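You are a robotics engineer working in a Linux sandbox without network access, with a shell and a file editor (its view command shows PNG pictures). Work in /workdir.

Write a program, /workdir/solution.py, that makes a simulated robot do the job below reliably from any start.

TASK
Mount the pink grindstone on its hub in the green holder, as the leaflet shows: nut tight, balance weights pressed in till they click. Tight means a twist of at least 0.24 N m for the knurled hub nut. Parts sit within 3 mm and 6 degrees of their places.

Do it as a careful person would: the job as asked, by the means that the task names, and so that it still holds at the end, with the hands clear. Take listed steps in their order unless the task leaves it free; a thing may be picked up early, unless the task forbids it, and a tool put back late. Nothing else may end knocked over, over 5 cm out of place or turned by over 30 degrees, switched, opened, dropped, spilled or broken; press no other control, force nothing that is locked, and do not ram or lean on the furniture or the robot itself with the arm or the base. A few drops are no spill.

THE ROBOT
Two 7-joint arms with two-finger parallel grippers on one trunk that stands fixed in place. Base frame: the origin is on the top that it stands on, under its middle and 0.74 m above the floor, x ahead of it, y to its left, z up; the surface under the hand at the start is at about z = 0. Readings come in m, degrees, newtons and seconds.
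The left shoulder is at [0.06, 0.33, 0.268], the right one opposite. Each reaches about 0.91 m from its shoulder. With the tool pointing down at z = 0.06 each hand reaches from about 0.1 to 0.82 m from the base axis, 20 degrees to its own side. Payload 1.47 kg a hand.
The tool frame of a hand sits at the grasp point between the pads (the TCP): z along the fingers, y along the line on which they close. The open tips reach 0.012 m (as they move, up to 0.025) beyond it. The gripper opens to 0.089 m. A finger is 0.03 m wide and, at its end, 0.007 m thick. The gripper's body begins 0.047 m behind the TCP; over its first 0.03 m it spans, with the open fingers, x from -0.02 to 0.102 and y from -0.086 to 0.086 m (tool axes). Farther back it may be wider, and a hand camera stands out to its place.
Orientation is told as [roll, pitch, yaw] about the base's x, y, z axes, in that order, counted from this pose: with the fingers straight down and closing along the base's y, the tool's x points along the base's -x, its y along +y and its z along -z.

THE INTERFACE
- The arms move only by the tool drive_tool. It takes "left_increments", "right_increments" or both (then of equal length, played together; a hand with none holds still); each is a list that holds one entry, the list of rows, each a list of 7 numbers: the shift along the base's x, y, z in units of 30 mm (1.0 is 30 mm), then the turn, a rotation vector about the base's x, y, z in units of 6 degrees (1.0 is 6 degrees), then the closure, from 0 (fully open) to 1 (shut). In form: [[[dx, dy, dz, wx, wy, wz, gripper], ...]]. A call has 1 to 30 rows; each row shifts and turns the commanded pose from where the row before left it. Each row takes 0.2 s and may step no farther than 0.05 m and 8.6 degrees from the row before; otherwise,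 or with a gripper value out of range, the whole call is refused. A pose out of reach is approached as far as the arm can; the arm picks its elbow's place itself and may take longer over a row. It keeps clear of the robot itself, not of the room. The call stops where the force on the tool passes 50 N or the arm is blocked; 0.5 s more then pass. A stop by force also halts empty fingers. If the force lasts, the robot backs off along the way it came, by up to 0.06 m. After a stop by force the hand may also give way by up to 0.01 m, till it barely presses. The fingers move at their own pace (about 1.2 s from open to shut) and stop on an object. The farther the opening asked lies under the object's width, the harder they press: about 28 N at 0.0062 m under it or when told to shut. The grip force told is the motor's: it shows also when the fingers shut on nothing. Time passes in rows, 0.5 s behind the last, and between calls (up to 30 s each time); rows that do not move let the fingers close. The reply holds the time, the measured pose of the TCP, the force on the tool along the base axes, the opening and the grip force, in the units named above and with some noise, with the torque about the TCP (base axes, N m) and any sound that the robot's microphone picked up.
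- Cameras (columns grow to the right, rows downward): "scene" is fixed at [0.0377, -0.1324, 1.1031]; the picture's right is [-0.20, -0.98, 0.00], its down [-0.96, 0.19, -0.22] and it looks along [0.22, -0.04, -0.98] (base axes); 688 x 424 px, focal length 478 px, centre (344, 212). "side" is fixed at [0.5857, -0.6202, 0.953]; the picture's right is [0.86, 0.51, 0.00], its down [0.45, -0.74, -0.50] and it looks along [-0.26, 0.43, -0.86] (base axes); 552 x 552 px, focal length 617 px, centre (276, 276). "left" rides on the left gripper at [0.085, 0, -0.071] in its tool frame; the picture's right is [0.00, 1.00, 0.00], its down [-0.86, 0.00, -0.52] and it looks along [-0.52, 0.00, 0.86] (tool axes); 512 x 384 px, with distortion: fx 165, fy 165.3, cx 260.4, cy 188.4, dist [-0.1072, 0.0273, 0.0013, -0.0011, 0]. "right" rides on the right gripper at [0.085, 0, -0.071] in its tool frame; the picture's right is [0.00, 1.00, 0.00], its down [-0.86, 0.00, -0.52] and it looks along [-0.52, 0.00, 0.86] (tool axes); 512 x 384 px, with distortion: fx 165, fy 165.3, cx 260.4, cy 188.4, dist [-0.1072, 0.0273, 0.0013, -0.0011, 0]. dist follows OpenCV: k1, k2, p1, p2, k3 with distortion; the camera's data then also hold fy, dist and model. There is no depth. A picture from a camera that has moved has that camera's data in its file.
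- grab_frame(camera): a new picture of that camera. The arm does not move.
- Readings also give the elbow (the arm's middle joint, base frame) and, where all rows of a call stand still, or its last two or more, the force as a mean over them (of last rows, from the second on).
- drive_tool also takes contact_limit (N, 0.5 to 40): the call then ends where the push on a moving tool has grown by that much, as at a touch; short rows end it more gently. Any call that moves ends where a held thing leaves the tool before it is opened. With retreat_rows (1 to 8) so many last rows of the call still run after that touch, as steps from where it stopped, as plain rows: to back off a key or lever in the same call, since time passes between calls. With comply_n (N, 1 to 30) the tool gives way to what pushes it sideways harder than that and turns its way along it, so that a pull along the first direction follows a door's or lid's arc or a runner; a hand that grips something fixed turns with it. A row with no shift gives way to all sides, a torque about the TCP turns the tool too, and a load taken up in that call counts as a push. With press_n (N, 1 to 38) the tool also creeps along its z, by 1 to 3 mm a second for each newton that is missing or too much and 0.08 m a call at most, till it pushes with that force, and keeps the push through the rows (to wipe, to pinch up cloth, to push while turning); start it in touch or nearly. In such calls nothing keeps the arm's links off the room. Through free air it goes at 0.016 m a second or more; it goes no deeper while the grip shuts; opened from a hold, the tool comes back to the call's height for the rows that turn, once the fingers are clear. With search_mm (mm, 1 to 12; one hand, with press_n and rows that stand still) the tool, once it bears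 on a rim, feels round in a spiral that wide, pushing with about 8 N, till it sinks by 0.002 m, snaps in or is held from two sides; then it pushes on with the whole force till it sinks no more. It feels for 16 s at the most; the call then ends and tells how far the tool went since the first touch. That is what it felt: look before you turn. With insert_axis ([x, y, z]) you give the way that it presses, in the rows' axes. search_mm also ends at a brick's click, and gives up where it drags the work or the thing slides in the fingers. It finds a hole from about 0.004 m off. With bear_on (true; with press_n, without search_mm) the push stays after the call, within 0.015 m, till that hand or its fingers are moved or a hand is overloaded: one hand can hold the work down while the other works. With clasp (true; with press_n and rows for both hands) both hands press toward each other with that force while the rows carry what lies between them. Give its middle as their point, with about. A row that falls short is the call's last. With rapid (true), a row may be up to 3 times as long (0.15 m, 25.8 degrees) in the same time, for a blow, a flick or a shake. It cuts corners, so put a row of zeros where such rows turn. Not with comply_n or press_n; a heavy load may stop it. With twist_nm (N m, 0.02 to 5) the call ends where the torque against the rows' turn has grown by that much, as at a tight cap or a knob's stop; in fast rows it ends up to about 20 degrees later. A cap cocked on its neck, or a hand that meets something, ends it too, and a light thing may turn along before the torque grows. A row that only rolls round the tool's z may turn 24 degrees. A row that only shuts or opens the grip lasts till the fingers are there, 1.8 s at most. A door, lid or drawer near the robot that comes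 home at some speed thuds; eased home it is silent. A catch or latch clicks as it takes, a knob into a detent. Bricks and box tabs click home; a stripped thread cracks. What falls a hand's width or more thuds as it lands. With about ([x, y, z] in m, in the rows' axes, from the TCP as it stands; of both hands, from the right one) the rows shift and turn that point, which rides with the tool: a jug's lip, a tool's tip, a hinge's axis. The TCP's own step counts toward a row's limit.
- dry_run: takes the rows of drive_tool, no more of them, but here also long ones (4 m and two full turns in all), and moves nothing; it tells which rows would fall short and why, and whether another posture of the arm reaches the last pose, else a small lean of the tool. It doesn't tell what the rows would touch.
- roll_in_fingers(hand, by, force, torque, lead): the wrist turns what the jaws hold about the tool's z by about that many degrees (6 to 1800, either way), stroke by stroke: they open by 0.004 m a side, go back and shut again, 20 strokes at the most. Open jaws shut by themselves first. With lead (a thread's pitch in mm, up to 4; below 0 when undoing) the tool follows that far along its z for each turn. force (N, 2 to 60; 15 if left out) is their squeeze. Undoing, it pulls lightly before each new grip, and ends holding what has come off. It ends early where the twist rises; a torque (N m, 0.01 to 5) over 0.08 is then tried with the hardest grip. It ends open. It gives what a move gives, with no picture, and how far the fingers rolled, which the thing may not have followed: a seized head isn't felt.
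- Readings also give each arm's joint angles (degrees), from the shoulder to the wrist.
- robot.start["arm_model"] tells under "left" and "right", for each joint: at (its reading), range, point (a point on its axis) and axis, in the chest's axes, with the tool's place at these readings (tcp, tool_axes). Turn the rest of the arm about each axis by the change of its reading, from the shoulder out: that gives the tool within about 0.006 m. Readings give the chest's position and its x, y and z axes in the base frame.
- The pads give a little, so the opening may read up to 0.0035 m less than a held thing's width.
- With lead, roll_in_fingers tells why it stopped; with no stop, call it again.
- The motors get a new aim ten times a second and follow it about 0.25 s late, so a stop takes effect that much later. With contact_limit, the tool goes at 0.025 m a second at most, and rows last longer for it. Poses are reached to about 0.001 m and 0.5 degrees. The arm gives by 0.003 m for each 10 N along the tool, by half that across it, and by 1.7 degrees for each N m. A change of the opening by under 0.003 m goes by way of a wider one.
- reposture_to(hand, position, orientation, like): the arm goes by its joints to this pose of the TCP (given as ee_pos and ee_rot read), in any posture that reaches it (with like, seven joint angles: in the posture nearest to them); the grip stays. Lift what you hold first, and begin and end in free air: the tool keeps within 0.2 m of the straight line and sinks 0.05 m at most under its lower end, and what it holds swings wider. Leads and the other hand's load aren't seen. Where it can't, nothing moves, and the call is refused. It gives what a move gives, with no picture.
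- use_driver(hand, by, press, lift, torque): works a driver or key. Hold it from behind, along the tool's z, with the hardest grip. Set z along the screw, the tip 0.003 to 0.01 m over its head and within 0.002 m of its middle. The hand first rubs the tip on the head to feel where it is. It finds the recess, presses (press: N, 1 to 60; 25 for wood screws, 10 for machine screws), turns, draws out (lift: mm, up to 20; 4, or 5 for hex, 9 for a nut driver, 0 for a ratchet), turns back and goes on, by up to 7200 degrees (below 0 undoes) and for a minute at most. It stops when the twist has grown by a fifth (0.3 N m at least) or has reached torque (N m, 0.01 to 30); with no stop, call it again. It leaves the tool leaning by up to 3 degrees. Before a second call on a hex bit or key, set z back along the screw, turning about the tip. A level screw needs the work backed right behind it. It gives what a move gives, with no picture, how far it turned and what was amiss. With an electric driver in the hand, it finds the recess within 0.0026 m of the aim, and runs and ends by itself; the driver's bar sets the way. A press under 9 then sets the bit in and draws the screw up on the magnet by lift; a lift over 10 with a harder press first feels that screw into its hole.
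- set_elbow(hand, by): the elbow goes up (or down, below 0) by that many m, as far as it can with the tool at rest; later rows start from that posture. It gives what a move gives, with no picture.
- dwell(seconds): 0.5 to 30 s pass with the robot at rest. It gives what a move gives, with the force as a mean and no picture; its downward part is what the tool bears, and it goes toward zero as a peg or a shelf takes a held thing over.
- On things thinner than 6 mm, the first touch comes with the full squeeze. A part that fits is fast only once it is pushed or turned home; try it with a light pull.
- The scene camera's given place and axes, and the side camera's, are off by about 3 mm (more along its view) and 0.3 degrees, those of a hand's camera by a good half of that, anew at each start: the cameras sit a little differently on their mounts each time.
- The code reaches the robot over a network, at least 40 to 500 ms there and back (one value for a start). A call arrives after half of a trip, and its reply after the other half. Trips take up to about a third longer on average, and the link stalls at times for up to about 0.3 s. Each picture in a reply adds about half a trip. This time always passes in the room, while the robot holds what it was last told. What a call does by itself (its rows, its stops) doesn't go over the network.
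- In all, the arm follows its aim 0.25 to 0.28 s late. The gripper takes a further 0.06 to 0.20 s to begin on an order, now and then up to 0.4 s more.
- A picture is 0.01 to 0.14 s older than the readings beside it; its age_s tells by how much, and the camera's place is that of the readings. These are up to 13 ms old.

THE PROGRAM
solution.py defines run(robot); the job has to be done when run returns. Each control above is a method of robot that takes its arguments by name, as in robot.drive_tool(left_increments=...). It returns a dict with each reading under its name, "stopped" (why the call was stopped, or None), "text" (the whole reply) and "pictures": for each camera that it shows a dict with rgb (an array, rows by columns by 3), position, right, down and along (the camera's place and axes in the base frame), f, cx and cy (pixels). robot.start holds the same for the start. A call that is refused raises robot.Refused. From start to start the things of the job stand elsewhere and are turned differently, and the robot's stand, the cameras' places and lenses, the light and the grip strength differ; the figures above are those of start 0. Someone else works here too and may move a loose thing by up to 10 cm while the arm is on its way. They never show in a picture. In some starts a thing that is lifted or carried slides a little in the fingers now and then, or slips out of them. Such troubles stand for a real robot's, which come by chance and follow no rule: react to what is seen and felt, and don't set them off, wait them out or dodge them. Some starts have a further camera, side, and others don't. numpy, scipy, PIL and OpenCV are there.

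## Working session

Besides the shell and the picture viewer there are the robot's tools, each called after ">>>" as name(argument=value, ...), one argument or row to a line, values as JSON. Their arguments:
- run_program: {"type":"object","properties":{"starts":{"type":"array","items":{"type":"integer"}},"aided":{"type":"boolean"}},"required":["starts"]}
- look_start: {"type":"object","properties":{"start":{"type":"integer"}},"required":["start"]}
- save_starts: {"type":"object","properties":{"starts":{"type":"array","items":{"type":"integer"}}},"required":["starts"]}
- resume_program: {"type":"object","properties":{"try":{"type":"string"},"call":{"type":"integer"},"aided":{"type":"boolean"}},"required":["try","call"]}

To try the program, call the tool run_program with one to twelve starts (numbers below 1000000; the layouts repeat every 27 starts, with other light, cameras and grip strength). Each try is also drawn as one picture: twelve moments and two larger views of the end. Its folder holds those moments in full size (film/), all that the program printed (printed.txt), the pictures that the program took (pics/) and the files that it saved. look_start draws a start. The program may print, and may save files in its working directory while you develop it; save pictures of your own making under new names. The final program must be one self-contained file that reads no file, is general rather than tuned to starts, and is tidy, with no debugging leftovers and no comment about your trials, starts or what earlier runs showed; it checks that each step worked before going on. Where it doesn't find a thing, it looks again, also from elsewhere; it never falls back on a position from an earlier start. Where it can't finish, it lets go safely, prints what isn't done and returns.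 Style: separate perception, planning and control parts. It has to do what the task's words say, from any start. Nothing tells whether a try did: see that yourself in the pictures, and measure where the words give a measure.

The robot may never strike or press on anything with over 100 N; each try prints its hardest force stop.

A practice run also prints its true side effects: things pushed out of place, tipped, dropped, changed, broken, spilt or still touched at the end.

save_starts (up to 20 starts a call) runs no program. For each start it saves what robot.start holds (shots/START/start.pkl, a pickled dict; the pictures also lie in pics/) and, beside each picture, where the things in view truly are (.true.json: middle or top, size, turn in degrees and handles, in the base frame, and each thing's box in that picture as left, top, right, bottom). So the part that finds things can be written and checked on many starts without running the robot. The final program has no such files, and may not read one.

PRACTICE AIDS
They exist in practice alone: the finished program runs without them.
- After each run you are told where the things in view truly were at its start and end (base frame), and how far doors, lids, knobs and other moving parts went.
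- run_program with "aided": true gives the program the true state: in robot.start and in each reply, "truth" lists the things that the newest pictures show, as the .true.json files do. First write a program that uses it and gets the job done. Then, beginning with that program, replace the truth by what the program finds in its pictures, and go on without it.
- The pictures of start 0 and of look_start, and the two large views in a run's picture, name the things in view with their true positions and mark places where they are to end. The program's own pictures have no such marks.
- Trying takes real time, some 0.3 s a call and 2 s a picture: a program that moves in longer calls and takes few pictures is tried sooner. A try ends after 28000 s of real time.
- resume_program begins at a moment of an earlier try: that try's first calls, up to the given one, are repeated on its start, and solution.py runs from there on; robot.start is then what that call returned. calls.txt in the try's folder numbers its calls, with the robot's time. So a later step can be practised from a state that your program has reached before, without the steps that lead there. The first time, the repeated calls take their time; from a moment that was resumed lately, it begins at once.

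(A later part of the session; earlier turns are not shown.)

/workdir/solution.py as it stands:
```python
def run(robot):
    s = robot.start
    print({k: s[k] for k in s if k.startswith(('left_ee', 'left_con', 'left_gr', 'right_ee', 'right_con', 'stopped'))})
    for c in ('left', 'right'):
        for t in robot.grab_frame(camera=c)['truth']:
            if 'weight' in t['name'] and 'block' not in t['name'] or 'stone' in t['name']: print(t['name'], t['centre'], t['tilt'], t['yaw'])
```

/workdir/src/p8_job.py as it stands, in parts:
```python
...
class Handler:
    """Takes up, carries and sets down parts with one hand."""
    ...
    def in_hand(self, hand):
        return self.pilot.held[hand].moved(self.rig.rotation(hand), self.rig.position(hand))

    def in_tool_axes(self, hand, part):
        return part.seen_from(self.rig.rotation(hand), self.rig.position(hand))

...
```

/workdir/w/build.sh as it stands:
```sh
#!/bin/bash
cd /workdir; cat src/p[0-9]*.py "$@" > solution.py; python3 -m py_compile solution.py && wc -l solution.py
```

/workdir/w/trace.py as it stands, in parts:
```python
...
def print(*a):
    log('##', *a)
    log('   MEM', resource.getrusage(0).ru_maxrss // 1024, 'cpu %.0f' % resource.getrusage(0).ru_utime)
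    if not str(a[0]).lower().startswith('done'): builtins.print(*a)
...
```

```bash
cd /workdir; cat src/p1_model.py src/p6_control.py
```

```text
"""Mounts a grindstone on its hub in the holder, in the order of the leaflet:
hub, blotter, stone, blotter, outer flange, nut, three balance weights.

The file has five parts: model, perception, planning, control and the job itself.
Lengths are in metres and angles in degrees, in the robot's base frame unless said otherwise.
"""
import contextlib
import itertools
from dataclasses import dataclass, field, replace
from functools import cache, partial

import cv2
import numpy as np
from scipy import ndimage
from scipy.optimize import least_squares
from scipy.spatial.distance import cdist
from scipy.spatial.transform import Rotation

# ======================================================================================
# Model: the parts, the bench and the robot
# ======================================================================================

HANDS = ("left", "right")
UP = np.array([0.0, 0.0, 1.0])
TOOL_DOWN = np.diag([-1.0, 1.0, -1.0])


class Trouble(Exception):
    """The job cannot go on; the message tells what was seen or felt."""


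class Setback(Trouble):
    """A step did not work, but may be tried again."""


def unit(vectors):
    return vectors / np.maximum(np.linalg.norm(vectors, axis=-1, keepdims=True), 1e-12)


def heading(angle):
    """Level unit vector(s) at an angle from the base's x."""
    angle = np.radians(angle)
    return np.stack([np.cos(angle), np.sin(angle), np.zeros_like(angle)], axis=-1)


def azimuth(vector):
    return np.degrees(np.arctan2(vector[..., 1], vector[..., 0]))


def wrap(angle, period=360.0):
    return (angle + period / 2) % period - period / 2


def turn(vector):
    """Rotation matrix of a rotation vector."""
    return Rotation.from_rotvec(np.array(vector, float), degrees=True).as_matrix()


def tool_rotation(pitch, yaw):
    """Tool axes with a level closing line; a positive pitch raises the hand's camera."""
    return turn(np.multiply.outer(yaw, UP)) @ turn([0, pitch, 0]) @ TOOL_DOWN


def level_gap(a, b):
    return np.linalg.norm((a - b)[..., :2], axis=-1)


def lattice(*ranges):
    """All combinations of the values given for each coordinate, one to a row."""
    return np.stack(np.meshgrid(*ranges, indexing="ij"), axis=-1).reshape(-1, len(ranges))


def spaced(low, high, step):
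    return np.linspace(low, high, int(np.ceil((high - low) / step - 1e-9)) + 1)


def other(hand):
    return HANDS[1 - HANDS.index(hand)]


@dataclass(frozen=True)
class Shape:
    """A turned part: its sections as (radius, bottom, top) from the foot up, and its bore's radius.

    `gripped` is the section that the fingers hold; `toppled` are the leans at which it rests if it falls over.
    """
    sections: tuple
    bore: float = 0.0
    gripped: int = 0
    toppled: tuple = ()

    @property
    def radius(self):
        return max(section[0] for section in self.sections)

    @property
    def height(self):
        return self.sections[-1][2]

    @property
    def grip_width(self):
        return 2 * self.sections[self.gripped][0]

    def rest_height(self, lean):
        """How high the middle of the foot is over the lowest point."""
        sine, cosine = np.sin(np.radians(lean)), np.cos(np.radians(lean))
        return max(radius * sine - height * cosine for radius, *ends in self.sections for height in ends)


SHAPES = {
    "hub": Shape(((0.0165, 0.0, 0.012), (0.029, 0.012, 0.023), (0.0125, 0.023, 0.049),
                  (0.006, 0.049, 0.069)), gripped=2, toppled=(35, 90, 116)),
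    "blotter": Shape(((0.029, 0.0, 0.002),), bore=0.013),
    "stone": Shape(((0.075, 0.0, 0.016),), bore=0.013),
    "flange": Shape(((0.029, 0.0, 0.012),), bore=0.013),
    "nut": Shape(((0.0145, 0.0, 0.018),), bore=0.0063, toppled=(90,)),
    "weight": Shape(((0.003, 0.0, 0.006), (0.006, 0.006, 0.023)), gripped=1, toppled=(90,)),
}
COUNTS = {"stone": 1, "blotter": 2, "flange": 1, "hub": 1, "nut": 1, "weight": 3}
STAND_HEIGHTS = {"stone": 0.030, "blotter": 0.020}

PLATE_HALF, PLATE_TOP = 0.055, 0.010
COLLAR_HALF, COLLAR_TOP = 0.0282, 0.044
HOLE_CIRCLE = 0.022
THREAD_LEAD_MM = 1.75

# Heights of the parts' feet in the finished stack.
HUB_SEAT, LOWER_BLOTTER_SEAT, STONE_SEAT, UPPER_BLOTTER_SEAT = 0.032, 0.055, 0.057, 0.073
FLANGE_SEAT, NUT_SEAT, NUT_START, WEIGHT_SEAT = 0.0743, 0.0863, 0.096, 0.079
SPIGOT_TOP, STUD_TOP = (HUB_SEAT + section[2] for section in SHAPES["hub"].sections[2:])

LEAFLET_WIDTH, LEAFLET_LENGTH, LEAFLET_SLOPE = 0.42, 0.305, 60.5
# The bench top around the holder: towards the wall behind the leaflet, and to the left.
BENCH_DEPTH, BENCH_WIDTH = (-0.38, 0.45), (-0.60, 0.64)


@dataclass(eq=False)
class Part:
    """Where a part is believed to be: the middle of its foot and its axis from there.

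    `span` is its width between the fingers that hold it.
    """
    kind: str
    foot: np.ndarray
    axis: np.ndarray = field(default_factory=UP.copy)
    mounted: bool = False
    span: float = 0.0

    @property
    def shape(self):
        return SHAPES[self.kind]

    @property
    def middle(self):
        return self.foot + self.axis * self.shape.height / 2

    @property
    def lean(self):
        return np.degrees(np.arctan2(level_gap(self.axis, 0), self.axis[2]))

    @property
    def lying(self):
        return self.lean > 45

    @property
    def on_stand(self):
        return self.lean < 8 and abs(self.foot[2] - STAND_HEIGHTS.get(self.kind, np.inf)) < 0.004

    @property
    def fallen(self):
        return self.lying or (self.kind in STAND_HEIGHTS and not self.on_stand)

    @property
    def ground(self):
        """The height of its lowest point."""
        return self.foot[2] - self.shape.rest_height(self.lean)

    @property
    def frame(self):
        """The least rotation that takes the base's z to the part's axis."""
        return turn(heading(azimuth(self.axis) + 90) * self.lean)

    def moved(self, rotation, shift):
        return replace(self, foot=rotation @ self.foot + shift, axis=rotation @ self.axis)

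    def flipped(self):
        """The part with its two ends swapped."""
        return replace(self, foot=self.foot + self.shape.height * self.axis, axis=-self.axis)

    def seen_from(self, rotation, origin):
        """The part in the axes of a tool."""
        return self.moved(rotation.T, -rotation.T @ origin)


@dataclass
class Place:
    """A spot on the bench with a direction."""
    origin: np.ndarray
    yaw: float

    def to_base(self, points):
        return np.asarray(points, float) @ turn(self.yaw * UP).T + self.origin

    def to_local(self, points):
        return (points - self.origin) @ turn(self.yaw * UP)


def leaflet_points(across, up):
    """Points of the sheet, in the axes of a Place at the middle of its lower edge."""
    slope = np.radians(LEAFLET_SLOPE)
    return np.stack(np.broadcast_arrays(up * np.cos(slope), across, up * np.sin(slope)), axis=-1)


def spheres(points, radius):
    """Obstacles are rows of x, y, z and radius."""
    points = np.reshape(points, (-1, 3))
    return np.column_stack([points, np.broadcast_to(radius, len(points))])


FULL_OPENING = 0.0888
FINGER_HALF = 0.0155
CAMERA_IN_TOOL = np.array([0.085, 0.0, -0.071])
MAST = np.vstack([
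    spheres(lattice(spaced(-0.10, 0.061, 0.02), [-0.017, 0.0, 0.017], [0.07, 0.088]), 0.016),
    spheres([0.0, 0.0, 0.025], 0.056),
    spheres(np.linspace([0.0, 0.0, 0.1], [-0.23, 0.0, 1.0], 26), 0.026)])


def tip_depth(opening):
    """How far the fingertips reach beyond the TCP."""
    return np.sqrt(0.055 ** 2 - (opening / 2 - 0.009) ** 2) - 0.03


def hand_boxes(narrow, wide):
    """Boxes (low and high corner, tool axes) that hold the hand at all openings in a range."""
    tip = tip_depth(np.clip(0.018, narrow, wide))
    inner, outer = narrow / 2, wide / 2
    finger = np.array([
        [[-FINGER_HALF, inner, tip - 0.011], [FINGER_HALF, outer + 0.007, tip]],
        [[-FINGER_HALF, inner, tip - 0.042], [FINGER_HALF, outer + 0.014, tip - 0.011]],
        [[-0.02, inner, tip - 0.068], [0.02, outer + 0.032, tip - 0.042]],
        [[-0.02, 0.02, -0.11], [0.02, 0.055 + 0.7 * outer, tip - 0.062]]])
    mirrored = np.sort(finger * [1, -1, 1], axis=1)
    body = np.array([
        [[-0.039, -0.054, -0.15], [0.039, 0.054, -0.052]],
        [[-0.06, -0.03, -0.125], [-0.03, 0.03, -0.08]],
        [[0.03, -0.022, -0.11], [0.113, 0.022, -0.062]],
        [[-0.046, -0.046, -0.25], [0.046, 0.046, -0.15]]])
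    return np.concatenate([finger, mirrored, body])


class Chain:
    """Kinematics of one arm; all methods work on many postures at once."""

    def __init__(self, start, hand):
        model = start["arm_model"][hand]
        axes, chest = np.array(start["chest axes"]), np.array(start["chest position"])
        self.reference = np.array(model["at"])
        self.limits = np.array(model["range"]).T
        self.points = np.array(model["point"]) @ axes + chest
        self.axes = unit(np.array(model["axis"]) @ axes)
        self.tcp = np.array(model["tcp"]) @ axes + chest
        self.tool = (np.array(model["tool_axes"]) @ axes).T
        self.shoulder = self.points[0]
        self.column = spheres(np.linspace(self.shoulder * [1, 1, 0], self.shoulder, 9),
                              [0.066, 0.056, 0.056, 0.056, 0.056, 0.056, 0.06, 0.075, 0.09])

    def forward(self, joints):
        """TCP, tool axes, and a point and the axis of each joint."""
        angles = np.atleast_2d(joints) - self.reference
        rotation, shift = np.tile(np.eye(3), (len(angles), 1, 1)), np.zeros((len(angles), 3))
        points, axes = [], []
        for point, axis, angle in zip(self.points, self.axes, angles.T):
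            points.append(rotation @ point + shift)
            axes.append(rotation @ axis)
            rotation = rotation @ turn(np.outer(angle, axis))
            shift = points[-1] - rotation @ point
        return (rotation @ self.tcp + shift, rotation @ self.tool,
                np.stack(points, axis=1), np.stack(axes, axis=1))

    def links(self, joints):
        """Spheres along the upper arm, the forearm and the wrist."""
        points = self.forward(joints)[2]
        spans = ((1, 3, [0.08] * 5), (3, 5, [0.08, 0.075, 0.065, 0.06, 0.06, 0.07]), (5, 6, [0.07, 0.05]))
        rows = []
        for first, last, radii in spans:
            for step, radius in enumerate(radii, 1):
                centre = points[:, first] + (points[:, last] - points[:, first]) * step / len(radii)
                rows.append(spheres(centre, radius))
        return np.stack(rows, axis=1)

    def seed(self, positions, rotations):
        """Elbow-up postures that face the poses."""
        joints = np.tile([0.0, 0.0, 0.0, 110.0, 0.0, 70.0, 0.0], (len(positions), 1))
        wrists = positions - 0.25 * rotations[:, :, 2]
        joints[:, 0] = azimuth(wrists - self.shoulder) * np.sign(self.axes[0, 2])
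        _, tool, _, axes = self.forward(joints)
        yaw = wrap(azimuth(rotations[:, :, 1]) - azimuth(tool[:, :, 1]))
        joints[:, 6] = yaw * np.sign(axes[:, 6, 2])
        return joints

    def solve(self, positions, rotations, joints):
        """Postures near the given ones that reach the poses, and the strain of each (inf: none)."""
        joints, mobility = joints.copy(), np.array([1.0, 1.0, 0.4, 1.0, 1.0, 1.0, 1.0])
        unsolved = np.arange(len(joints))
        for _ in range(30):
            tcp, tool, points, axes = self.forward(joints[unsolved])
            twist = Rotation.from_matrix(rotations[unsolved] @ tool.transpose(0, 2, 1)).as_rotvec()
            error = np.hstack([positions[unsolved] - tcp, 0.3 * twist])
            rates = np.concatenate([np.cross(axes, tcp[:, None] - points), 0.3 * axes], axis=2)
            rates *= mobility[:, None]
            normal = rates.transpose(0, 2, 1) @ rates + 2e-4 * np.eye(6)
            step = np.degrees(rates @ np.linalg.solve(normal, error[..., None]))[..., 0] * mobility
            step /= np.maximum(1.0, np.abs(step).max(axis=1, keepdims=True) / 20)
            joints[unsolved] = np.clip(joints[unsolved] + step, self.limits[0] + 3, self.limits[1] - 3)
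            unsolved = unsolved[np.linalg.norm(error, axis=1) > 3e-4]
            if not len(unsolved):
                break
        strain = self.strain(joints)
        strain[unsolved] = np.inf
        return joints, strain

    def strain(self, joints):
        """About 0 for an easy posture; 1 and more near a joint's end, twisted or stretched out."""
        room = np.minimum(joints - self.limits[0], self.limits[1] - joints)
        cramped = np.clip(1 - room / [30, 15, 30, 12, 30, 20, 30], 0, None) ** 2
        twisted = (joints[:, 2] / 70) ** 2 + (joints[:, 4] / 110) ** 2
        stretched = np.clip((55 - joints[:, 3]) / 15, 0, None) ** 2
        return 2.5 * cramped.sum(axis=1) + twisted + stretched


# ======================================================================================
# Control: the robot's moves and readings
# ======================================================================================

ROW_SECONDS, ROW_SHIFT, ROW_TURN, MOST_ROWS = 0.2, 0.03, 6.0, 30
LOST_TOUCH = "the held thing left the tool"


def eased(count):
    """Shares of a way, row by row, that start and end gently and then rest for a row."""
    share = np.append(np.arange(1, count + 1) / count, 1.0)
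    return share * share * (3 - 2 * share)


class Rig:
    """The robot with its latest readings."""

    def __init__(self, robot):
        self.robot, self.state = robot, robot.start
        self.chains = {hand: Chain(robot.start, hand) for hand in HANDS}
        self.asked_opening = {hand: self.opening(hand) for hand in HANDS}
        self.mounts = {hand: self.mount(hand, robot.start["pictures"][hand]) for hand in HANDS}
        self.mount_errors, self.bench_colours = {}, {}
        self.sounds = []

    def position(self, hand):
        return np.array(self.state[hand + "_ee_pos"])

    def rotation(self, hand):
        return Rotation.from_euler("xyz", self.state[hand + "_ee_rot"], degrees=True).as_matrix() @ TOOL_DOWN

    def pose(self, hand):
        return self.position(hand), self.rotation(hand)

    def opening(self, hand):
        return float(np.clip(self.state[hand + "_gripper_width"], 0, FULL_OPENING))

    def grip_force(self, hand):
        return self.state[hand + "_gripper_force"]

    def force(self, hand):
        return np.array(self.state[hand + "_contact_force"])

    def joints(self):
        return {hand: np.array(self.state[hand + "_joint angles"]) for hand in HANDS}

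    def stance(self, hand):
        return Stance(hand, *self.pose(hand), self.joints()[hand])

    def call(self, control, **arguments):
        """Calls a control, keeps its readings and sounds, and gives its reply."""
        reply = getattr(self.robot, control)(**arguments)
        self.state = {**self.state, **reply}
        self.sounds += [line for line in reply["text"].splitlines() if line.startswith("heard")]
        return reply

    def mount(self, hand, picture):
        """The place and the axes of a hand's camera in the tool's axes."""
        position, rotation = self.pose(hand)
        return np.array([picture["position"] - position] + [picture[axis] for axis in CAMERA_AXES]) @ rotation

    def view(self, camera, picture):
        if camera in HANDS:
            position, rotation = self.pose(camera)
            offset, *axes = self.mounts[camera] @ rotation.T
            picture = {**picture, **dict(zip(CAMERA_AXES, axes)), "position": position + offset}
        links = np.vstack([MAST] + [np.vstack([self.chains[hand].column, self.chains[hand].links(joints)[0]])
                                    for hand, joints in self.joints().items()])
        hands = [(*self.pose(hand), hand_boxes(self.opening(hand), self.opening(hand))) for hand in HANDS]
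        view = View(camera, picture, links, hands, self.bench_colours.get(camera))
        self.bench_colours[camera] = view.bench_colour
        view.remount(self.mount_errors.get(camera, np.zeros(6)))
        return view

    def look(self, *cameras):
        """New views, taken with the arms at rest."""
        self.rest()
        return [self.view(camera, self.call("grab_frame", camera=camera)["pictures"][camera]) for camera in cameras]

    def rest(self, seconds=0.5):
        self.call("dwell", seconds=seconds)

    def rows(self, hand, positions, rotations):
        """The rows that take a hand from where it is through the given poses."""
        positions = np.vstack([self.position(hand), positions])
        rotations = np.concatenate([self.rotation(hand)[None], rotations])
        turns = Rotation.from_matrix(rotations[1:] @ rotations[:-1].transpose(0, 2, 1)).as_rotvec(degrees=True)
        closure = np.full(len(turns), 1 - self.asked_opening[hand] / FULL_OPENING)
        return np.column_stack([np.diff(positions, axis=0) / ROW_SHIFT, turns / ROW_TURN, closure]).tolist()

    def follow(self, paths, **options):
        """Takes each hand along its path of poses; gives the reason if that was stopped."""
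        rows = {hand: self.rows(hand, *path) for hand, path in paths.items()}
        for first in range(0, len(next(iter(rows.values()))), MOST_ROWS):
            batch = {hand + "_increments": [rows[hand][first:first + MOST_ROWS]] for hand in rows}
            stopped = self.call("drive_tool", **batch, **options)["stopped"]
            if stopped:
                return stopped
        return None

    def line(self, hand, position, rotation, shares):
        start, axes = self.pose(hand)
        twist = np.zeros(3) if rotation is None else Rotation.from_matrix(rotation @ axes.T).as_rotvec(degrees=True)
        return start + np.outer(shares, position - start), turn(np.outer(shares, twist)) @ axes

    def move(self, hand, position, rotation=None, speed=0.1, **options):
        """A straight move that starts and ends gently."""
        angle = 0.0 if rotation is None else Rotation.from_matrix(rotation @ self.rotation(hand).T).magnitude()
        count = max(np.linalg.norm(position - self.position(hand)) / (speed * ROW_SECONDS), np.degrees(angle) / 4.5)
        return self.follow({hand: self.line(hand, position, rotation, eased(int(count) + 2))}, **options)

    def align(self, hand, position, rotation, speed=0.1, **options):
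        """A move, and further ones that take out what the arm has lagged behind."""
        for _ in range(3):
            stopped = self.move(hand, position, rotation, speed, **options)
            if stopped or np.linalg.norm((position - self.position(hand)) * [1, 1, 0.6]) < 0.0008:
                break
        return stopped

    def shift(self, hand, way, **options):
        return self.move(hand, self.position(hand) + way, **options)

    def move_both(self, ways, speed, **options):
        """Shifts both hands together, each by its own way."""
        shares = eased(int(max(map(np.linalg.norm, ways.values())) / (speed * ROW_SECONDS)) + 2)
        return self.follow({hand: self.line(hand, self.position(hand) + ways[hand], None, np.append(shares, 1.0))
                            for hand in HANDS}, **options)

    def carrying(self, centre, way, twist, speed):
        """The paths on which both hands move as one body that shifts by a way and turns about a centre."""
        shares = eased(int(max(np.linalg.norm(way) / (speed * ROW_SECONDS), np.linalg.norm(twist) / 2.5)) + 2)
        turns, centres = turn(np.outer(shares, twist)), centre + np.outer(shares, way)
        return {hand: (centres + turns @ (self.position(hand) - centre), turns @ self.rotation(hand)) for hand in HANDS}

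    def feel(self, hands, way, force, speed=0.008):
        """Moves hands at an even pace till a touch; gives the reason if that was stopped."""
        count = int(np.linalg.norm(way) / (speed * ROW_SECONDS)) + 1
        shares = np.arange(1, count + 1) / count
        paths = {hand: self.line(hand, self.position(hand) + way, None, shares) for hand in hands}
        return self.follow(paths, contact_limit=force)

    def stand(self, hand, count, **options):
        """Rows that do not move."""
        return self.follow({hand: self.line(hand, self.position(hand), None, np.ones(count))}, **options)

    def set_opening(self, hand, opening):
        opening = float(np.clip(opening, 0, FULL_OPENING))
        if abs(opening - self.asked_opening[hand]) > 1e-4:
            self.asked_opening[hand] = opening
            self.stand(hand, 1)

    def screw(self, hand, torque):
        """Rolls a nut down its thread till something stops it; tells whether that was the torque."""
        for _ in range(5):
            stopped = self.call("roll_in_fingers", hand=hand, by=1800, force=20, torque=torque,
                                lead=THREAD_LEAD_MM)["stopped"]
            if stopped:
                break
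        self.asked_opening[hand] = self.opening(hand)
        return "rose to the torque" in (stopped or "")

    def heard_click(self):
        """Whether a catch has snapped in, and not popped out again, since the sounds were cleared."""
        catches = [sound for sound in self.sounds if "snap" in sound or "pop" in sound]
        return bool(catches) and catches[-1].rfind("snap") > catches[-1].rfind("pop")

    def reaches(self, poses):
        """Whether the robot itself finds straight moves of the hands to their poses within its reach."""
        rows = {hand + "_increments": [self.rows(hand, *self.line(hand, *pose, np.linspace(0.1, 1, 10)))]
                for hand, pose in poses.items()}
        return "every row is in reach" in self.robot.dry_run(**rows)["text"]

    def reposture(self, stance):
        """Goes to a stance by the joints; tells whether the robot took that on."""
        hand = stance.hand
        angles = Rotation.from_matrix(stance.rotation @ TOOL_DOWN).as_euler("xyz", degrees=True)
        try:
            self.call("reposture_to", hand=hand, position=stance.position.tolist(),
                      orientation=angles.tolist(), like=stance.joints.tolist())
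        except self.robot.Refused:
            return False
        return True

    def feel_way(self, stance):
        """Takes the tool slowly along the way that the joints would make to a stance, till any touch."""
        joints = self.joints()[stance.hand]
        count = int(np.abs(stance.joints - joints).sum() / 2.5) + 2
        positions, rotations, _, _ = self.chains[stance.hand].forward(np.linspace(joints, stance.joints, count))
        positions += np.linspace(self.position(stance.hand) - positions[0], stance.position - positions[-1], count)
        self.follow({stance.hand: (positions, rotations)}, contact_limit=10)
        return True

    def is_at(self, stance):
        return (np.linalg.norm(self.position(stance.hand) - stance.position) < 0.005
                and alike(self.stance(stance.hand), stance))


class Pilot:
    """Takes the arms from stance to stance, and keeps track of what they hold."""

    def __init__(self, rig, planner):
        self.rig, self.planner = rig, planner
        self.held = dict.fromkeys(HANDS)
        self.last_felt, self.trail, self.slipped_kinds = rig.joints(), [], set()

    def reach(self, goal, other_stays=False):
        """Goes to a stance; tells whether the hand got there."""
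        hand, rig = goal.hand, self.rig
        for travel in (rig.reposture, rig.feel_way):
            idle = self.planner.arm_spheres(other(hand), rig.joints()[other(hand)])
            routes = self.planner.routes(rig.stance(hand), goal, rig.opening(hand), self.held[hand],
                                         idle if other_stays else idle[:0])
            for route in itertools.islice(routes, 6):
                swept = self.planner.arm_spheres(hand, sweep([stance.joints for stance in [rig.stance(hand)] + route]))
                if (other_stays or self.make_way(other(hand), swept)) and travel(route[0]):
                    for before, stance in zip(route, route[1:]):
                        self.check_hold(hand)
                        if not (rig.is_at(before) and travel(stance)):
                            break
                    self.check_hold(hand)
                    if rig.is_at(goal):
                        return True
                    break
        return False

    def reach_any(self, stances, other_stays=False):
        """Goes to the cheapest of the stances that can be reached; gives it, or None."""
        ranked = by_cost(stances, self.rig.joints())
        return next((stance for stance in ranked[:5] if self.reach(stance, other_stays)), None)

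    def holds(self, hand):
        """Whether the fingers still press on something as wide as the held part."""
        return abs(self.rig.opening(hand) - self.held[hand].span) < 0.0036 and self.rig.grip_force(hand) > 1.5

    def check_hold(self, hand):
        """If the held part is gone, keeps the tool's way from where it was last felt as its trail."""
        joints = self.rig.joints()[hand]
        if self.held[hand] and not self.holds(hand):
            self.trail = list(self.rig.chains[hand].forward(sweep([self.last_felt[hand], joints]))[0])
            self.slipped_kinds.add(self.held[hand].kind)
            raise Setback(f"the {self.held[hand].kind} slipped out of the {hand} hand")
        self.last_felt[hand] = joints

    def make_way(self, hand, needed):
        """Moves an idle arm aside if it is near the space that the other one needs; tells whether that is free."""
        def room(stance):
            return min(sphere_gaps(self.planner.arm_spheres(hand, stance.joints), needed).min(), 0.12)

        needed = np.vstack([needed, needed - [0, 0, 0.1, 0]])
        present = room(self.rig.stance(hand))
        if present < 0.05:
            self.reach_any([replace(rest, cost=rest.cost - 30 * room(rest)) for rest in self.planner.rests(hand)
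                            if room(rest) > max(present + 0.01, -0.02)], other_stays=True)
        return room(self.rig.stance(hand)) > -0.025
```

```bash
cd /workdir; cat > w/t93.py <<'EOF'

T93 = {'fails': 3, 'weights': 0}
_fi = Handler.feel_in
def _w(self, hand, seat, force, search_mm=3):
    held = self.pilot.held[hand]
    if held.kind == 'weight' and T93['fails']:
        T93['fails'] -= 1
        print('FAKE fail')
        return False
    if held.kind == 'weight':
        T93['weights'] += 1
    if held.kind != 'weight' or T93['weights'] == 2:
        print('FAKE slide', held.kind)
        part = self.in_hand(hand); part.foot = part.foot + 0.005 * UP
        self.pilot.held[hand] = self.in_tool_axes(hand, part)
    return _fi(self, hand, seat, force, search_mm)
Handler.feel_in = _w
EOF
w/build.sh w/dbg.py w/trace.py w/t93.py
```

```text
2662 solution.py
```

>>> run_program(
  starts=[136,137,140,142],
  aided=true,
)

```text
start 136: the program ran to its end; ended at 1843 s after 818 calls; force stops 0; side effects: none; picture: runs/046_start136/film.png
truly, at the start (base frame, m): wheel hub middle [0.203, 0.4, 0.035], turned -172.0 degrees; blue card blotter middle [0.176, 0.211, 0.021], turned -112.0 degrees; pink grindstone middle [0.233, -0.278, 0.038], turned -113.0 degrees; blue card blotter middle [0.14, 0.122, 0.021], turned -112.0 degrees; outer flange middle [0.304, 0.023, 0.006], turned 25.0 degrees; knurled hub nut middle [0.337, -0.124, 0.01], turned 72.0 degrees; brass balance weight middle [0.139, -0.068, 0.012], turned -166.0 degrees; brass balance weight middle [0.217, 0.049, 0.012], turned 154.0 degrees; brass balance weight middle [0.405, -0.086, 0.012], turned 151.0 degrees; leaflet middle [0.539, -0.077, 0.133], turned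 -86.0 degrees; wheel rest middle [0.233, -0.278, 0.019], turned -113.0 degrees; weight block middle [0.155, -0.31, 0.007], turned -90.0 degrees; blotter board middle [0.158, 0.167, 0.013], turned -112.0 degrees; black crate middle [0.57, -0.485, 0.052], turned -87.0 degrees
truly, at the end (base frame, m): wheel hub middle [0.23, -0.075, 0.066], turned 90.0 degrees; blue card blotter middle [0.229, -0.075, 0.073], turned -172.0 degrees; pink grindstone middle [0.23, -0.075, 0.065], turned -102.0 degrees; blue card blotter middle [0.23, -0.075, 0.056], turned -126.0 degrees; outer flange middle [0.23, -0.075, 0.08], turned 17.0 degrees; knurled hub nut middle [0.23, -0.075, 0.095], turned 56.0 degrees; brass balance weight middle [0.209, -0.07, 0.091], turned -87.0 degrees; brass balance weight middle [0.245, -0.059, 0.091], turned -165.0 degrees; brass balance weight middle [0.236, -0.096, 0.091], turned 162.0 degrees; blotter board middle [0.158, 0.167, 0.013], turned -112.0 degrees; wheel rest middle [0.233, -0.278, 0.019], turned -113.0 degrees; weight block middle [0.155, -0.31, 0.007], turned -90.0 degrees; black crate middle [0.57, -0.485, 0.052], turned -87.0 degrees; leaflet middle [0.539, -0.077, 0.133], turned -86.0 degrees
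FAKE slide flange
FAKE slide nut
Setback: the weight is no longer where it was seen.
FAKE fail
FAKE fail
FAKE fail
Setback: the weight did not go into its hole.
Setback: the weight first had to be moved to where there is more room.
Setback: the weight first had to be moved to where there is more room.
Setback: the weight first had to be moved to where there is more room.
Setback: the weight is no longer where it was seen.
FAKE slide weight
Setback: the weight first had to be moved to where there is more room.

start 137: the program ran to its end; ended at 867 s after 429 calls; force stops 0; side effects: none; picture: runs/046_start137/film.png
truly, at the start (base frame, m): wheel hub middle [0.421, -0.044, 0.035], turned -145.0 degrees; blue card blotter middle [0.293, 0.267, 0.021], turned -61.0 degrees; pink grindstone middle [0.362, -0.323, 0.038], turned -106.0 degrees; blue card blotter middle [0.339, 0.183, 0.021], turned -61.0 degrees; outer flange middle [0.188, 0.202, 0.006], turned 58.0 degrees; knurled hub nut middle [0.304, 0.074, 0.01], turned 124.0 degrees; brass balance weight middle [0.219, -0.182, 0.012], turned 92.0 degrees; brass balance weight middle [0.31, -0.182, 0.012], turned -170.0 degrees; brass balance weight middle [0.239, -0.095, 0.012], turned 129.0 degrees; leaflet middle [0.634, -0.065, 0.133], turned -84.0 degrees; wheel rest middle [0.362, -0.323, 0.019], turned -106.0 degrees; weight block middle [0.255, -0.31, 0.007], turned -90.0 degrees; blotter board middle [0.316, 0.225, 0.013], turned -61.0 degrees; black crate middle [0.67, -0.485, 0.052], turned -87.0 degrees
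truly, at the end (base frame, m): wheel hub middle [0.33, -0.075, 0.066], turned 180.0 degrees; blue card blotter middle [0.331, -0.075, 0.056], turned -36.0 degrees; pink grindstone middle [0.33, -0.076, 0.065], turned -100.0 degrees; blue card blotter middle [0.33, -0.076, 0.073], turned -121.0 degrees; outer flange middle [0.33, -0.076, 0.08], turned 29.0 degrees; knurled hub nut middle [0.33, -0.075, 0.095], turned 54.0 degrees; brass balance weight middle [0.342, -0.057, 0.091], turned 106.0 degrees; brass balance weight middle [0.341, -0.095, 0.091], turned -123.0 degrees; brass balance weight middle [0.309, -0.075, 0.091], turned 115.0 degrees; blotter board middle [0.316, 0.225, 0.013], turned -61.0 degrees; weight block middle [0.255, -0.31, 0.007], turned -90.0 degrees; wheel rest middle [0.361, -0.324, 0.019], turned -107.0 degrees
Setback: the flange is no longer where it was seen.
FAKE slide flange
FAKE slide nut
FAKE fail
FAKE fail
FAKE fail
Setback: the weight did not go into its hole.
FAKE slide weight

start 140: the program ran to its end; ended at 1584 s after 789 calls; force stops 0; side effects: none; picture: runs/046_start140/film.png
truly, at the start (base frame, m): wheel hub middle [0.256, -0.047, 0.035], turned -19.0 degrees; blue card blotter middle [0.171, 0.128, 0.021], turned -73.0 degrees; pink grindstone middle [0.563, -0.324, 0.038], turned -17.0 degrees; blue card blotter middle [0.198, 0.036, 0.021], turned -73.0 degrees; outer flange middle [0.122, -0.032, 0.006], turned -5.0 degrees; knurled hub nut middle [0.19, -0.123, 0.01], turned 6.0 degrees; brass balance weight middle [0.494, -0.129, 0.012], turned -71.0 degrees; brass balance weight middle [0.343, -0.047, 0.012], turned -32.0 degrees; brass balance weight middle [0.412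, -0.073, 0.012], turned 11.0 degrees; leaflet middle [0.587, 0.044, 0.133], turned -47.0 degrees; weight block middle [0.47, -0.393, 0.007], turned -45.0 degrees; wheel rest middle [0.563, -0.324, 0.019], turned -17.0 degrees; blotter board middle [0.185, 0.082, 0.013], turned -73.0 degrees
truly, at the end (base frame, m): wheel hub middle [0.357, -0.174, 0.066], turned -45.0 degrees; blue card blotter middle [0.357, -0.174, 0.056], turned -105.0 degrees; pink grindstone middle [0.358, -0.174, 0.065], turned -27.0 degrees; blue card blotter middle [0.357, -0.174, 0.073], turned -102.0 degrees; outer flange middle [0.358, -0.173, 0.08], turned 46.0 degrees; knurled hub nut middle [0.357, -0.174, 0.095], turned 20.0 degrees; brass balance weight middle [0.373, -0.188, 0.091], turned -71.0 degrees; brass balance weight middle [0.363, -0.152, 0.091], turned -74.0 degrees; brass balance weight middle [0.337, -0.179, 0.091], turned -48.0 degrees; blotter board middle [0.185, 0.082, 0.013], turned -73.0 degrees; weight block middle [0.47, -0.393, 0.007], turned -45.0 degrees
FAKE slide flange
FAKE slide nut
FAKE fail
FAKE fail
FAKE fail
Setback: the weight did not go into its hole.
Setback: the weight first had to be moved to where there is more room.
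Setback: the weight first had to be moved to where there is more room.
Setback: the weight first had to be moved to where there is more room.
Setback: the weight is no longer where it was seen.
FAKE slide weight
Setback: the weight first had to be moved to where there is more room.

start 142: the program ran to its end; ended at 937 s after 466 calls; force stops 0; side effects: none; picture: runs/046_start142/film.png
truly, at the start (base frame, m): wheel hub middle [0.441, 0.088, 0.035], turned 70.0 degrees; blue card blotter middle [0.477, 0.292, 0.021], turned -125.0 degrees; pink grindstone middle [0.399, -0.308, 0.038], turned -86.0 degrees; blue card blotter middle [0.422, 0.213, 0.021], turned -125.0 degrees; outer flange middle [0.183, 0.081, 0.006], turned 56.0 degrees; knurled hub nut middle [0.461, -0.075, 0.01], turned -66.0 degrees; brass balance weight middle [0.416, -0.028, 0.012], turned 163.0 degrees; brass balance weight middle [0.346, -0.205, 0.012], turned 1.0 degrees; brass balance weight middle [0.425, -0.139, 0.012], turned -45.0 degrees; leaflet middle [0.647, -0.057, 0.133], turned -90.0 degrees; blotter board middle [0.45, 0.252, 0.013], turned -125.0 degrees; wheel rest middle [0.399, -0.308, 0.019], turned -86.0 degrees; weight block middle [0.255, -0.31, 0.007], turned -90.0 degrees
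truly, at the end (base frame, m): wheel hub middle [0.33, -0.075, 0.066], turned 1.0 degrees; blue card blotter middle [0.33, -0.075, 0.073], turned 145.0 degrees; pink grindstone middle [0.33, -0.075, 0.065], turned -82.0 degrees; blue card blotter middle [0.33, -0.075, 0.056], turned -154.0 degrees; outer flange middle [0.33, -0.075, 0.08], turned 27.0 degrees; knurled hub nut middle [0.33, -0.075, 0.095], turned -82.0 degrees; brass balance weight middle [0.342, -0.057, 0.091], turned -172.0 degrees; brass balance weight middle [0.308, -0.074, 0.091], turned 32.0 degrees; brass balance weight middle [0.34, -0.095, 0.091], turned -78.0 degrees; blotter board middle [0.45, 0.252, 0.013], turned -125.0 degrees; weight block middle [0.255, -0.31, 0.007], turned -90.0 degrees; wheel rest middle [0.399, -0.307, 0.019], turned -86.0 degrees
FAKE slide flange
FAKE slide nut
FAKE fail
FAKE fail
FAKE fail
Setback: the weight did not go into its hole.
Setback: the weight is no longer where it was seen.
FAKE slide weight
```

```bash
cd /workdir; python3 w/sm.py 046; grep -nE '^(>>|<<|##)' runs/046_start140/log.txt | sed -n '/FAKE fail/,$p' | cut -c1-200 | head -90
```

```text
136 hu:l-15 | bl:r0 | st:-0.009 | bl:r15 | fl:r-15 {FAKE slide flange} srch | nu:l15 {FAKE slide nut} srch | | we:r0 search_near {the weight is no longer where it was seen.} we:l0 {FAKE fail} {FAKE fail} {FAKE fail} {the weight did not go into its hole.} we:l15 !grasp we:l-15 !grasp we:r-5 !grasp we:r5 !grasp we:l15 !grasp set_aside we:l0 {the weight first had to be moved to where there is more ro} we:l15 !grasp we:l-15 !grasp we:r-5 !grasp we:r5 !grasp we:l15 !grasp set_aside we:l0 {the weight first had to be moved to where there is more ro} we:l15 !grasp we:l-15 !grasp we:r-5 !grasp we:r45 (snap) | we:l15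 !grasp we:l-15 !grasp we:r-5 !grasp we:r5 !grasp we:l15 !grasp set_aside we:l25 {the weight first had to be moved to where there is more ro} we:r-0 !grasp we:r0 !grasp we:r-0 !grasp we:r0 !grasp we:r-0 search_near {the weight is no longer where it was seen.} we:l-0 {FAKE slide weight} (snap) srch | set_aside we:r-0 {the weight first had to be moved to where there is more ro} we:l45 (snap) |
137 hu:l0 | bl:r0 | st:-0.009 | bl:r0 | fl:r15 search_near {the flange is no longer where it was seen.} fl:r15 {FAKE slide flange} srch | nu:l0 {FAKE slide nut} srch | | we:l0 {FAKE fail} {FAKE fail} {FAKE fail} {the weight did not go into its hole.} (snap) | we:l0 srch (snap) | we:l-15 {FAKE slide weight} (snap) srch (pop) press_home press (snap) press_home press press_home press |
140 hu:l0 | bl:r0 !inspect press | st:-0.009 | bl:r0 | fl:l-15 {FAKE slide flange} srch | nu:l0 {FAKE slide nut} srch | | we:l0 {FAKE fail} {FAKE fail} {FAKE fail} REF REF feel_way {the weight did not go into its hole.} we:r-15 !grasp we:l15 !grasp we:l-15 !grasp we:r5 !grasp we:r-15 !grasp set_aside we:r0 {the weight first had to be moved to where there is more ro} we:r-15 !grasp we:l15 !grasp we:l-15 !grasp we:r5 !grasp we:r-15 !grasp set_aside we:r0 {the weight first had to be moved to where there is more ro} we:r-15 !grasp we:l15 !grasp we:l-15 !grasp we:r5 !grasp we:r-15 !grasp set_aside we:r-25 !grasp we:l25 {the weight first had to be moved to where there is more ro} we:r-0 srch (snap) | we:l0 !grasp we:l0 search_near {the weight is no longer where it was seen.} we:l0 {FAKE slide weight} (snap) srch | set_aside we:l0 {the weight first had to be moved to where there is more ro} we:l45 (snap) |
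142 hu:l0 | bl:r0 | st:-0.009 | bl:l0 | fl:r0 {FAKE slide flange} srch | nu:l15 {FAKE slide nut} srch | | we:l0 {FAKE fail} {FAKE fail} {FAKE fail} {the weight did not go into its hole.} we:r-15 !grasp we:r5 search_near {the weight is no longer where it was seen.} we:l45 press_home press (snap) | we:l0 {FAKE slide weight} (snap) srch | we:l0 srch (snap) |
476:## FAKE fail
493:## FAKE fail
510:## FAKE fail
517:>> feel_way [left [312.   8. 155.] yaw 45 pitch 50 c2.7]
524:<< feel_way True
529:<< rise 0.1212
531:<< rise 0.0047
533:>> release [left]
537:<< release weight [ 201.4 -103.8    1.9] ax [30.9 30.9]
542:## Setback: the weight did not go into its hole.
547:>> grasp [weight [ 204.5 -100.7    2.3] ax [30.6 31.3]; right [232. -73. 158.] yaw -134 pitch -15 c0.2; weight [ 2.2  0.  35.2] ax [32.9  0. ]]
564:<< grasp False
568:>> grasp [weight [206.7 -97.8   2.3] ax [31.2 30.7]; left [234. -71. 158.] yaw 44 pitch 15 c0.4; weight [-2.2  0.  35.2] ax [-32.9   0. ]]
587:<< grasp False
589:>> grasp [weight [202.8 -97.9   2.3] ax [31.4 30.5]; left [231. -71. 158.] yaw -136 pitch -15 c0.4; weight [ 2.2  0.  35.2] ax [32.9  0. ]]
607:<< grasp False
610:>> grasp [weight [207.2 -97.9   2.3] ax [32.2 29.6]; right [217. -89. 157.] yaw 43 pitch 5 c1.6; weight [ 0.4  0.  33.8] ax [-40.5   0. ]]
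629:<< grasp False
631:>> grasp [weight [ 204.8 -100.5    2.3] ax [32.2 29.6]; right [233. -74. 158.] yaw -137 pitch -15 c4.2; weight [ 2.2  0.  35.2] ax [32.9  0. ]]
647:<< grasp False
648:>> set_aside [weight [412. -73.   0.] ax [0. 0.]; .]
651:>> grasp [weight [412. -73.   0.] ax [0. 0.]; right [417. -64. 158.] yaw -120 pitch 0 c2.2; weight [-10.5   0.   35.4] ax [0. 0.]]
667:<< grasp True
673:<< rise 0.1228
675:<< rise 0.0052
677:>> release [right]
681:<< release weight [329.   -2.8   0. ] ax [ 0.1 -0.1]
686:<< set_aside True
687:## Setback: the weight first had to be moved to where there is more room.
691:>> grasp [weight [203.5 -94.4   2.3] ax [33.2 28.5]; right [233. -69. 158.] yaw -139 pitch -15 c0.2; weight [ 2.2  0.  35.2] ax [32.9  0. ]]
710:<< grasp False
713:>> grasp [weight [205.7 -96.6   2.3] ax [32.8 29. ]; left [235. -71. 158.] yaw 42 pitch 15 c0.4; weight [-2.2  0.  35.2] ax [-32.9   0. ]]
732:<< grasp False
734:>> grasp [weight [200.9 -95.6   2.3] ax [31.7 30.2]; left [229. -69. 158.] yaw -136 pitch -15 c0.4; weight [ 2.2  0.  35.2] ax [32.9  0. ]]
752:<< grasp False
755:>> grasp [weight [208.3 -97.9   2.3] ax [30.2 31.7]; right [218. -88. 157.] yaw 46 pitch 5 c2.0; weight [ 0.4  0.  33.8] ax [-40.5   0. ]]
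772:<< grasp False
774:>> grasp [weight [ 205.7 -100.5    2.3] ax [32.7 29.1]; right [235. -75. 158.] yaw -138 pitch -15 c4.2; weight [ 2.2  0.  35.2] ax [32.9  0. ]]
791:<< grasp False
792:>> set_aside [weight [ 493.6 -128.6    0. ] ax [0. 0.]; .]
795:>> grasp [weight [ 493.6 -128.6    0. ] ax [0. 0.]; right [ 504. -131.  158.] yaw 165 pitch 0 c2.1; weight [-10.5   0.   35.4] ax [0. 0.]]
810:<< grasp True
816:<< rise 0.1228
818:<< rise 0.0054
820:>> release [right]
824:<< release weight [ 527.1 -201.1   -0. ] ax [0.1 0.2]
829:<< set_aside True
830:## Setback: the weight first had to be moved to where there is more room.
834:>> grasp [weight [210.  -99.8   2.3] ax [32.7 29.1]; right [239. -74. 158.] yaw -138 pitch -15 c0.3; weight [ 2.2  0.  35.2] ax [32.9  0. ]]
853:<< grasp False
856:>> grasp [weight [209.3 -99.2   2.3] ax [31.9 29.9]; left [238. -73. 158.] yaw 43 pitch 15 c0.5; weight [-2.2  0.  35.2] ax [-32.9   0. ]]
875:<< grasp False
877:>> grasp [weight [207.1 -99.8   2.3] ax [31.7 30.2]; left [235. -73. 158.] yaw -136 pitch -15 c0.5; weight [ 2.2  0.  35.2] ax [32.9  0. ]]
895:<< grasp False
898:>> grasp [weight [ 212.5 -101.7    2.3] ax [32.1 29.7]; right [222. -93. 157.] yaw 43 pitch 5 c1.9; weight [ 0.4  0.  33.8] ax [-40.5   0. ]]
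916:<< grasp False
918:>> grasp [weight [ 208.3 -102.8    2.3] ax [32.2 29.6]; right [237. -77. 158.] yaw -137 pitch -15 c4.3; weight [ 2.2  0.  35.2] ax [32.9  0. ]]
936:<< grasp False
937:>> set_aside [weight [207.1 -97.    2.3] ax [30.9 31. ]; .]
940:>> grasp [weight [207.1 -97.    2.3] ax [30.9 31. ]; right [258. -46. 151.] yaw -135 pitch -25 c2.4; weight [-3.1  0.  32.7] ax [24.1  0. ]]
958:<< grasp False
961:>> grasp [weight [214.1 -91.6   2.3] ax [30.9 31. ]; left [265. -40. 151.] yaw 45 pitch 25 c2.5; weight [ 3.1  0.  32.7] ax [-24.1   0. ]]
975:<< grasp True
981:<< rise 0.1233
983:<< rise 0.0059
985:>> release [left]
989:<< release weight [ 198.3 -102.9   -0.7] ax [ 0.  -0.2]
994:<< set_aside True
995:## Setback: the weight first had to be moved to where there is more room.
998:>> grasp [weight [ 527.5 -201.4    0. ] ax [0.1 0.2]; right [ 533. -210.  158.] yaw -60 pitch -0 c0.0; weight [10.5  0.  35.4] ax [0. 0.]]
1013:<< grasp True
1030:<< rise 0.0115
1032:<< rise 0.0065
1036:<< rise -0.0021
1037:>> release [right]
1041:<< release weight [ 372.4 -188.2   76.9] ax [ 0.7 -0.4]
1042:>> inspect_weight []
1052:<< inspect_weight True
1053:## Done: first weight in.
1058:>> grasp [weight [ 203.7 -102.8    0. ] ax [ 0.  -0.2]; left [ 213. -109.  158.] yaw -30 pitch 0 c0.0; weight [10.5  0.  35.4] ax [0. 0.]]
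1077:<< grasp False
1079:>> grasp [weight [207.1 -98.4   0. ] ax [ 0.  -0.2]; left [ 198. -104.  158.] yaw -150 pitch 0 c0.0; weight [10.5  0.  35.4] ax [0. 0.]]
1084:>> search_near [[ 0.2071 -0.0984  0.0115]]
1096:>> note [[weight [328.7  -3.3   0. ] ax [0. 0.]; weight [ 199.2 -101.3    6. ] ax [57.  -5.3]]]
1097:## Setback: the weight is no longer where it was seen.
1100:>> grasp [weight [328.7  -3.3   0. ] ax [0. 0.]; left [329. -14. 158.] yaw -90 pitch 0 c0.0; weight [10.5  0.  35.4] ax [0. 0.]]
1116:<< grasp True
1128:## FAKE slide weight
1130:<< rise 0.0169
1133:<< rise 0.0049
```

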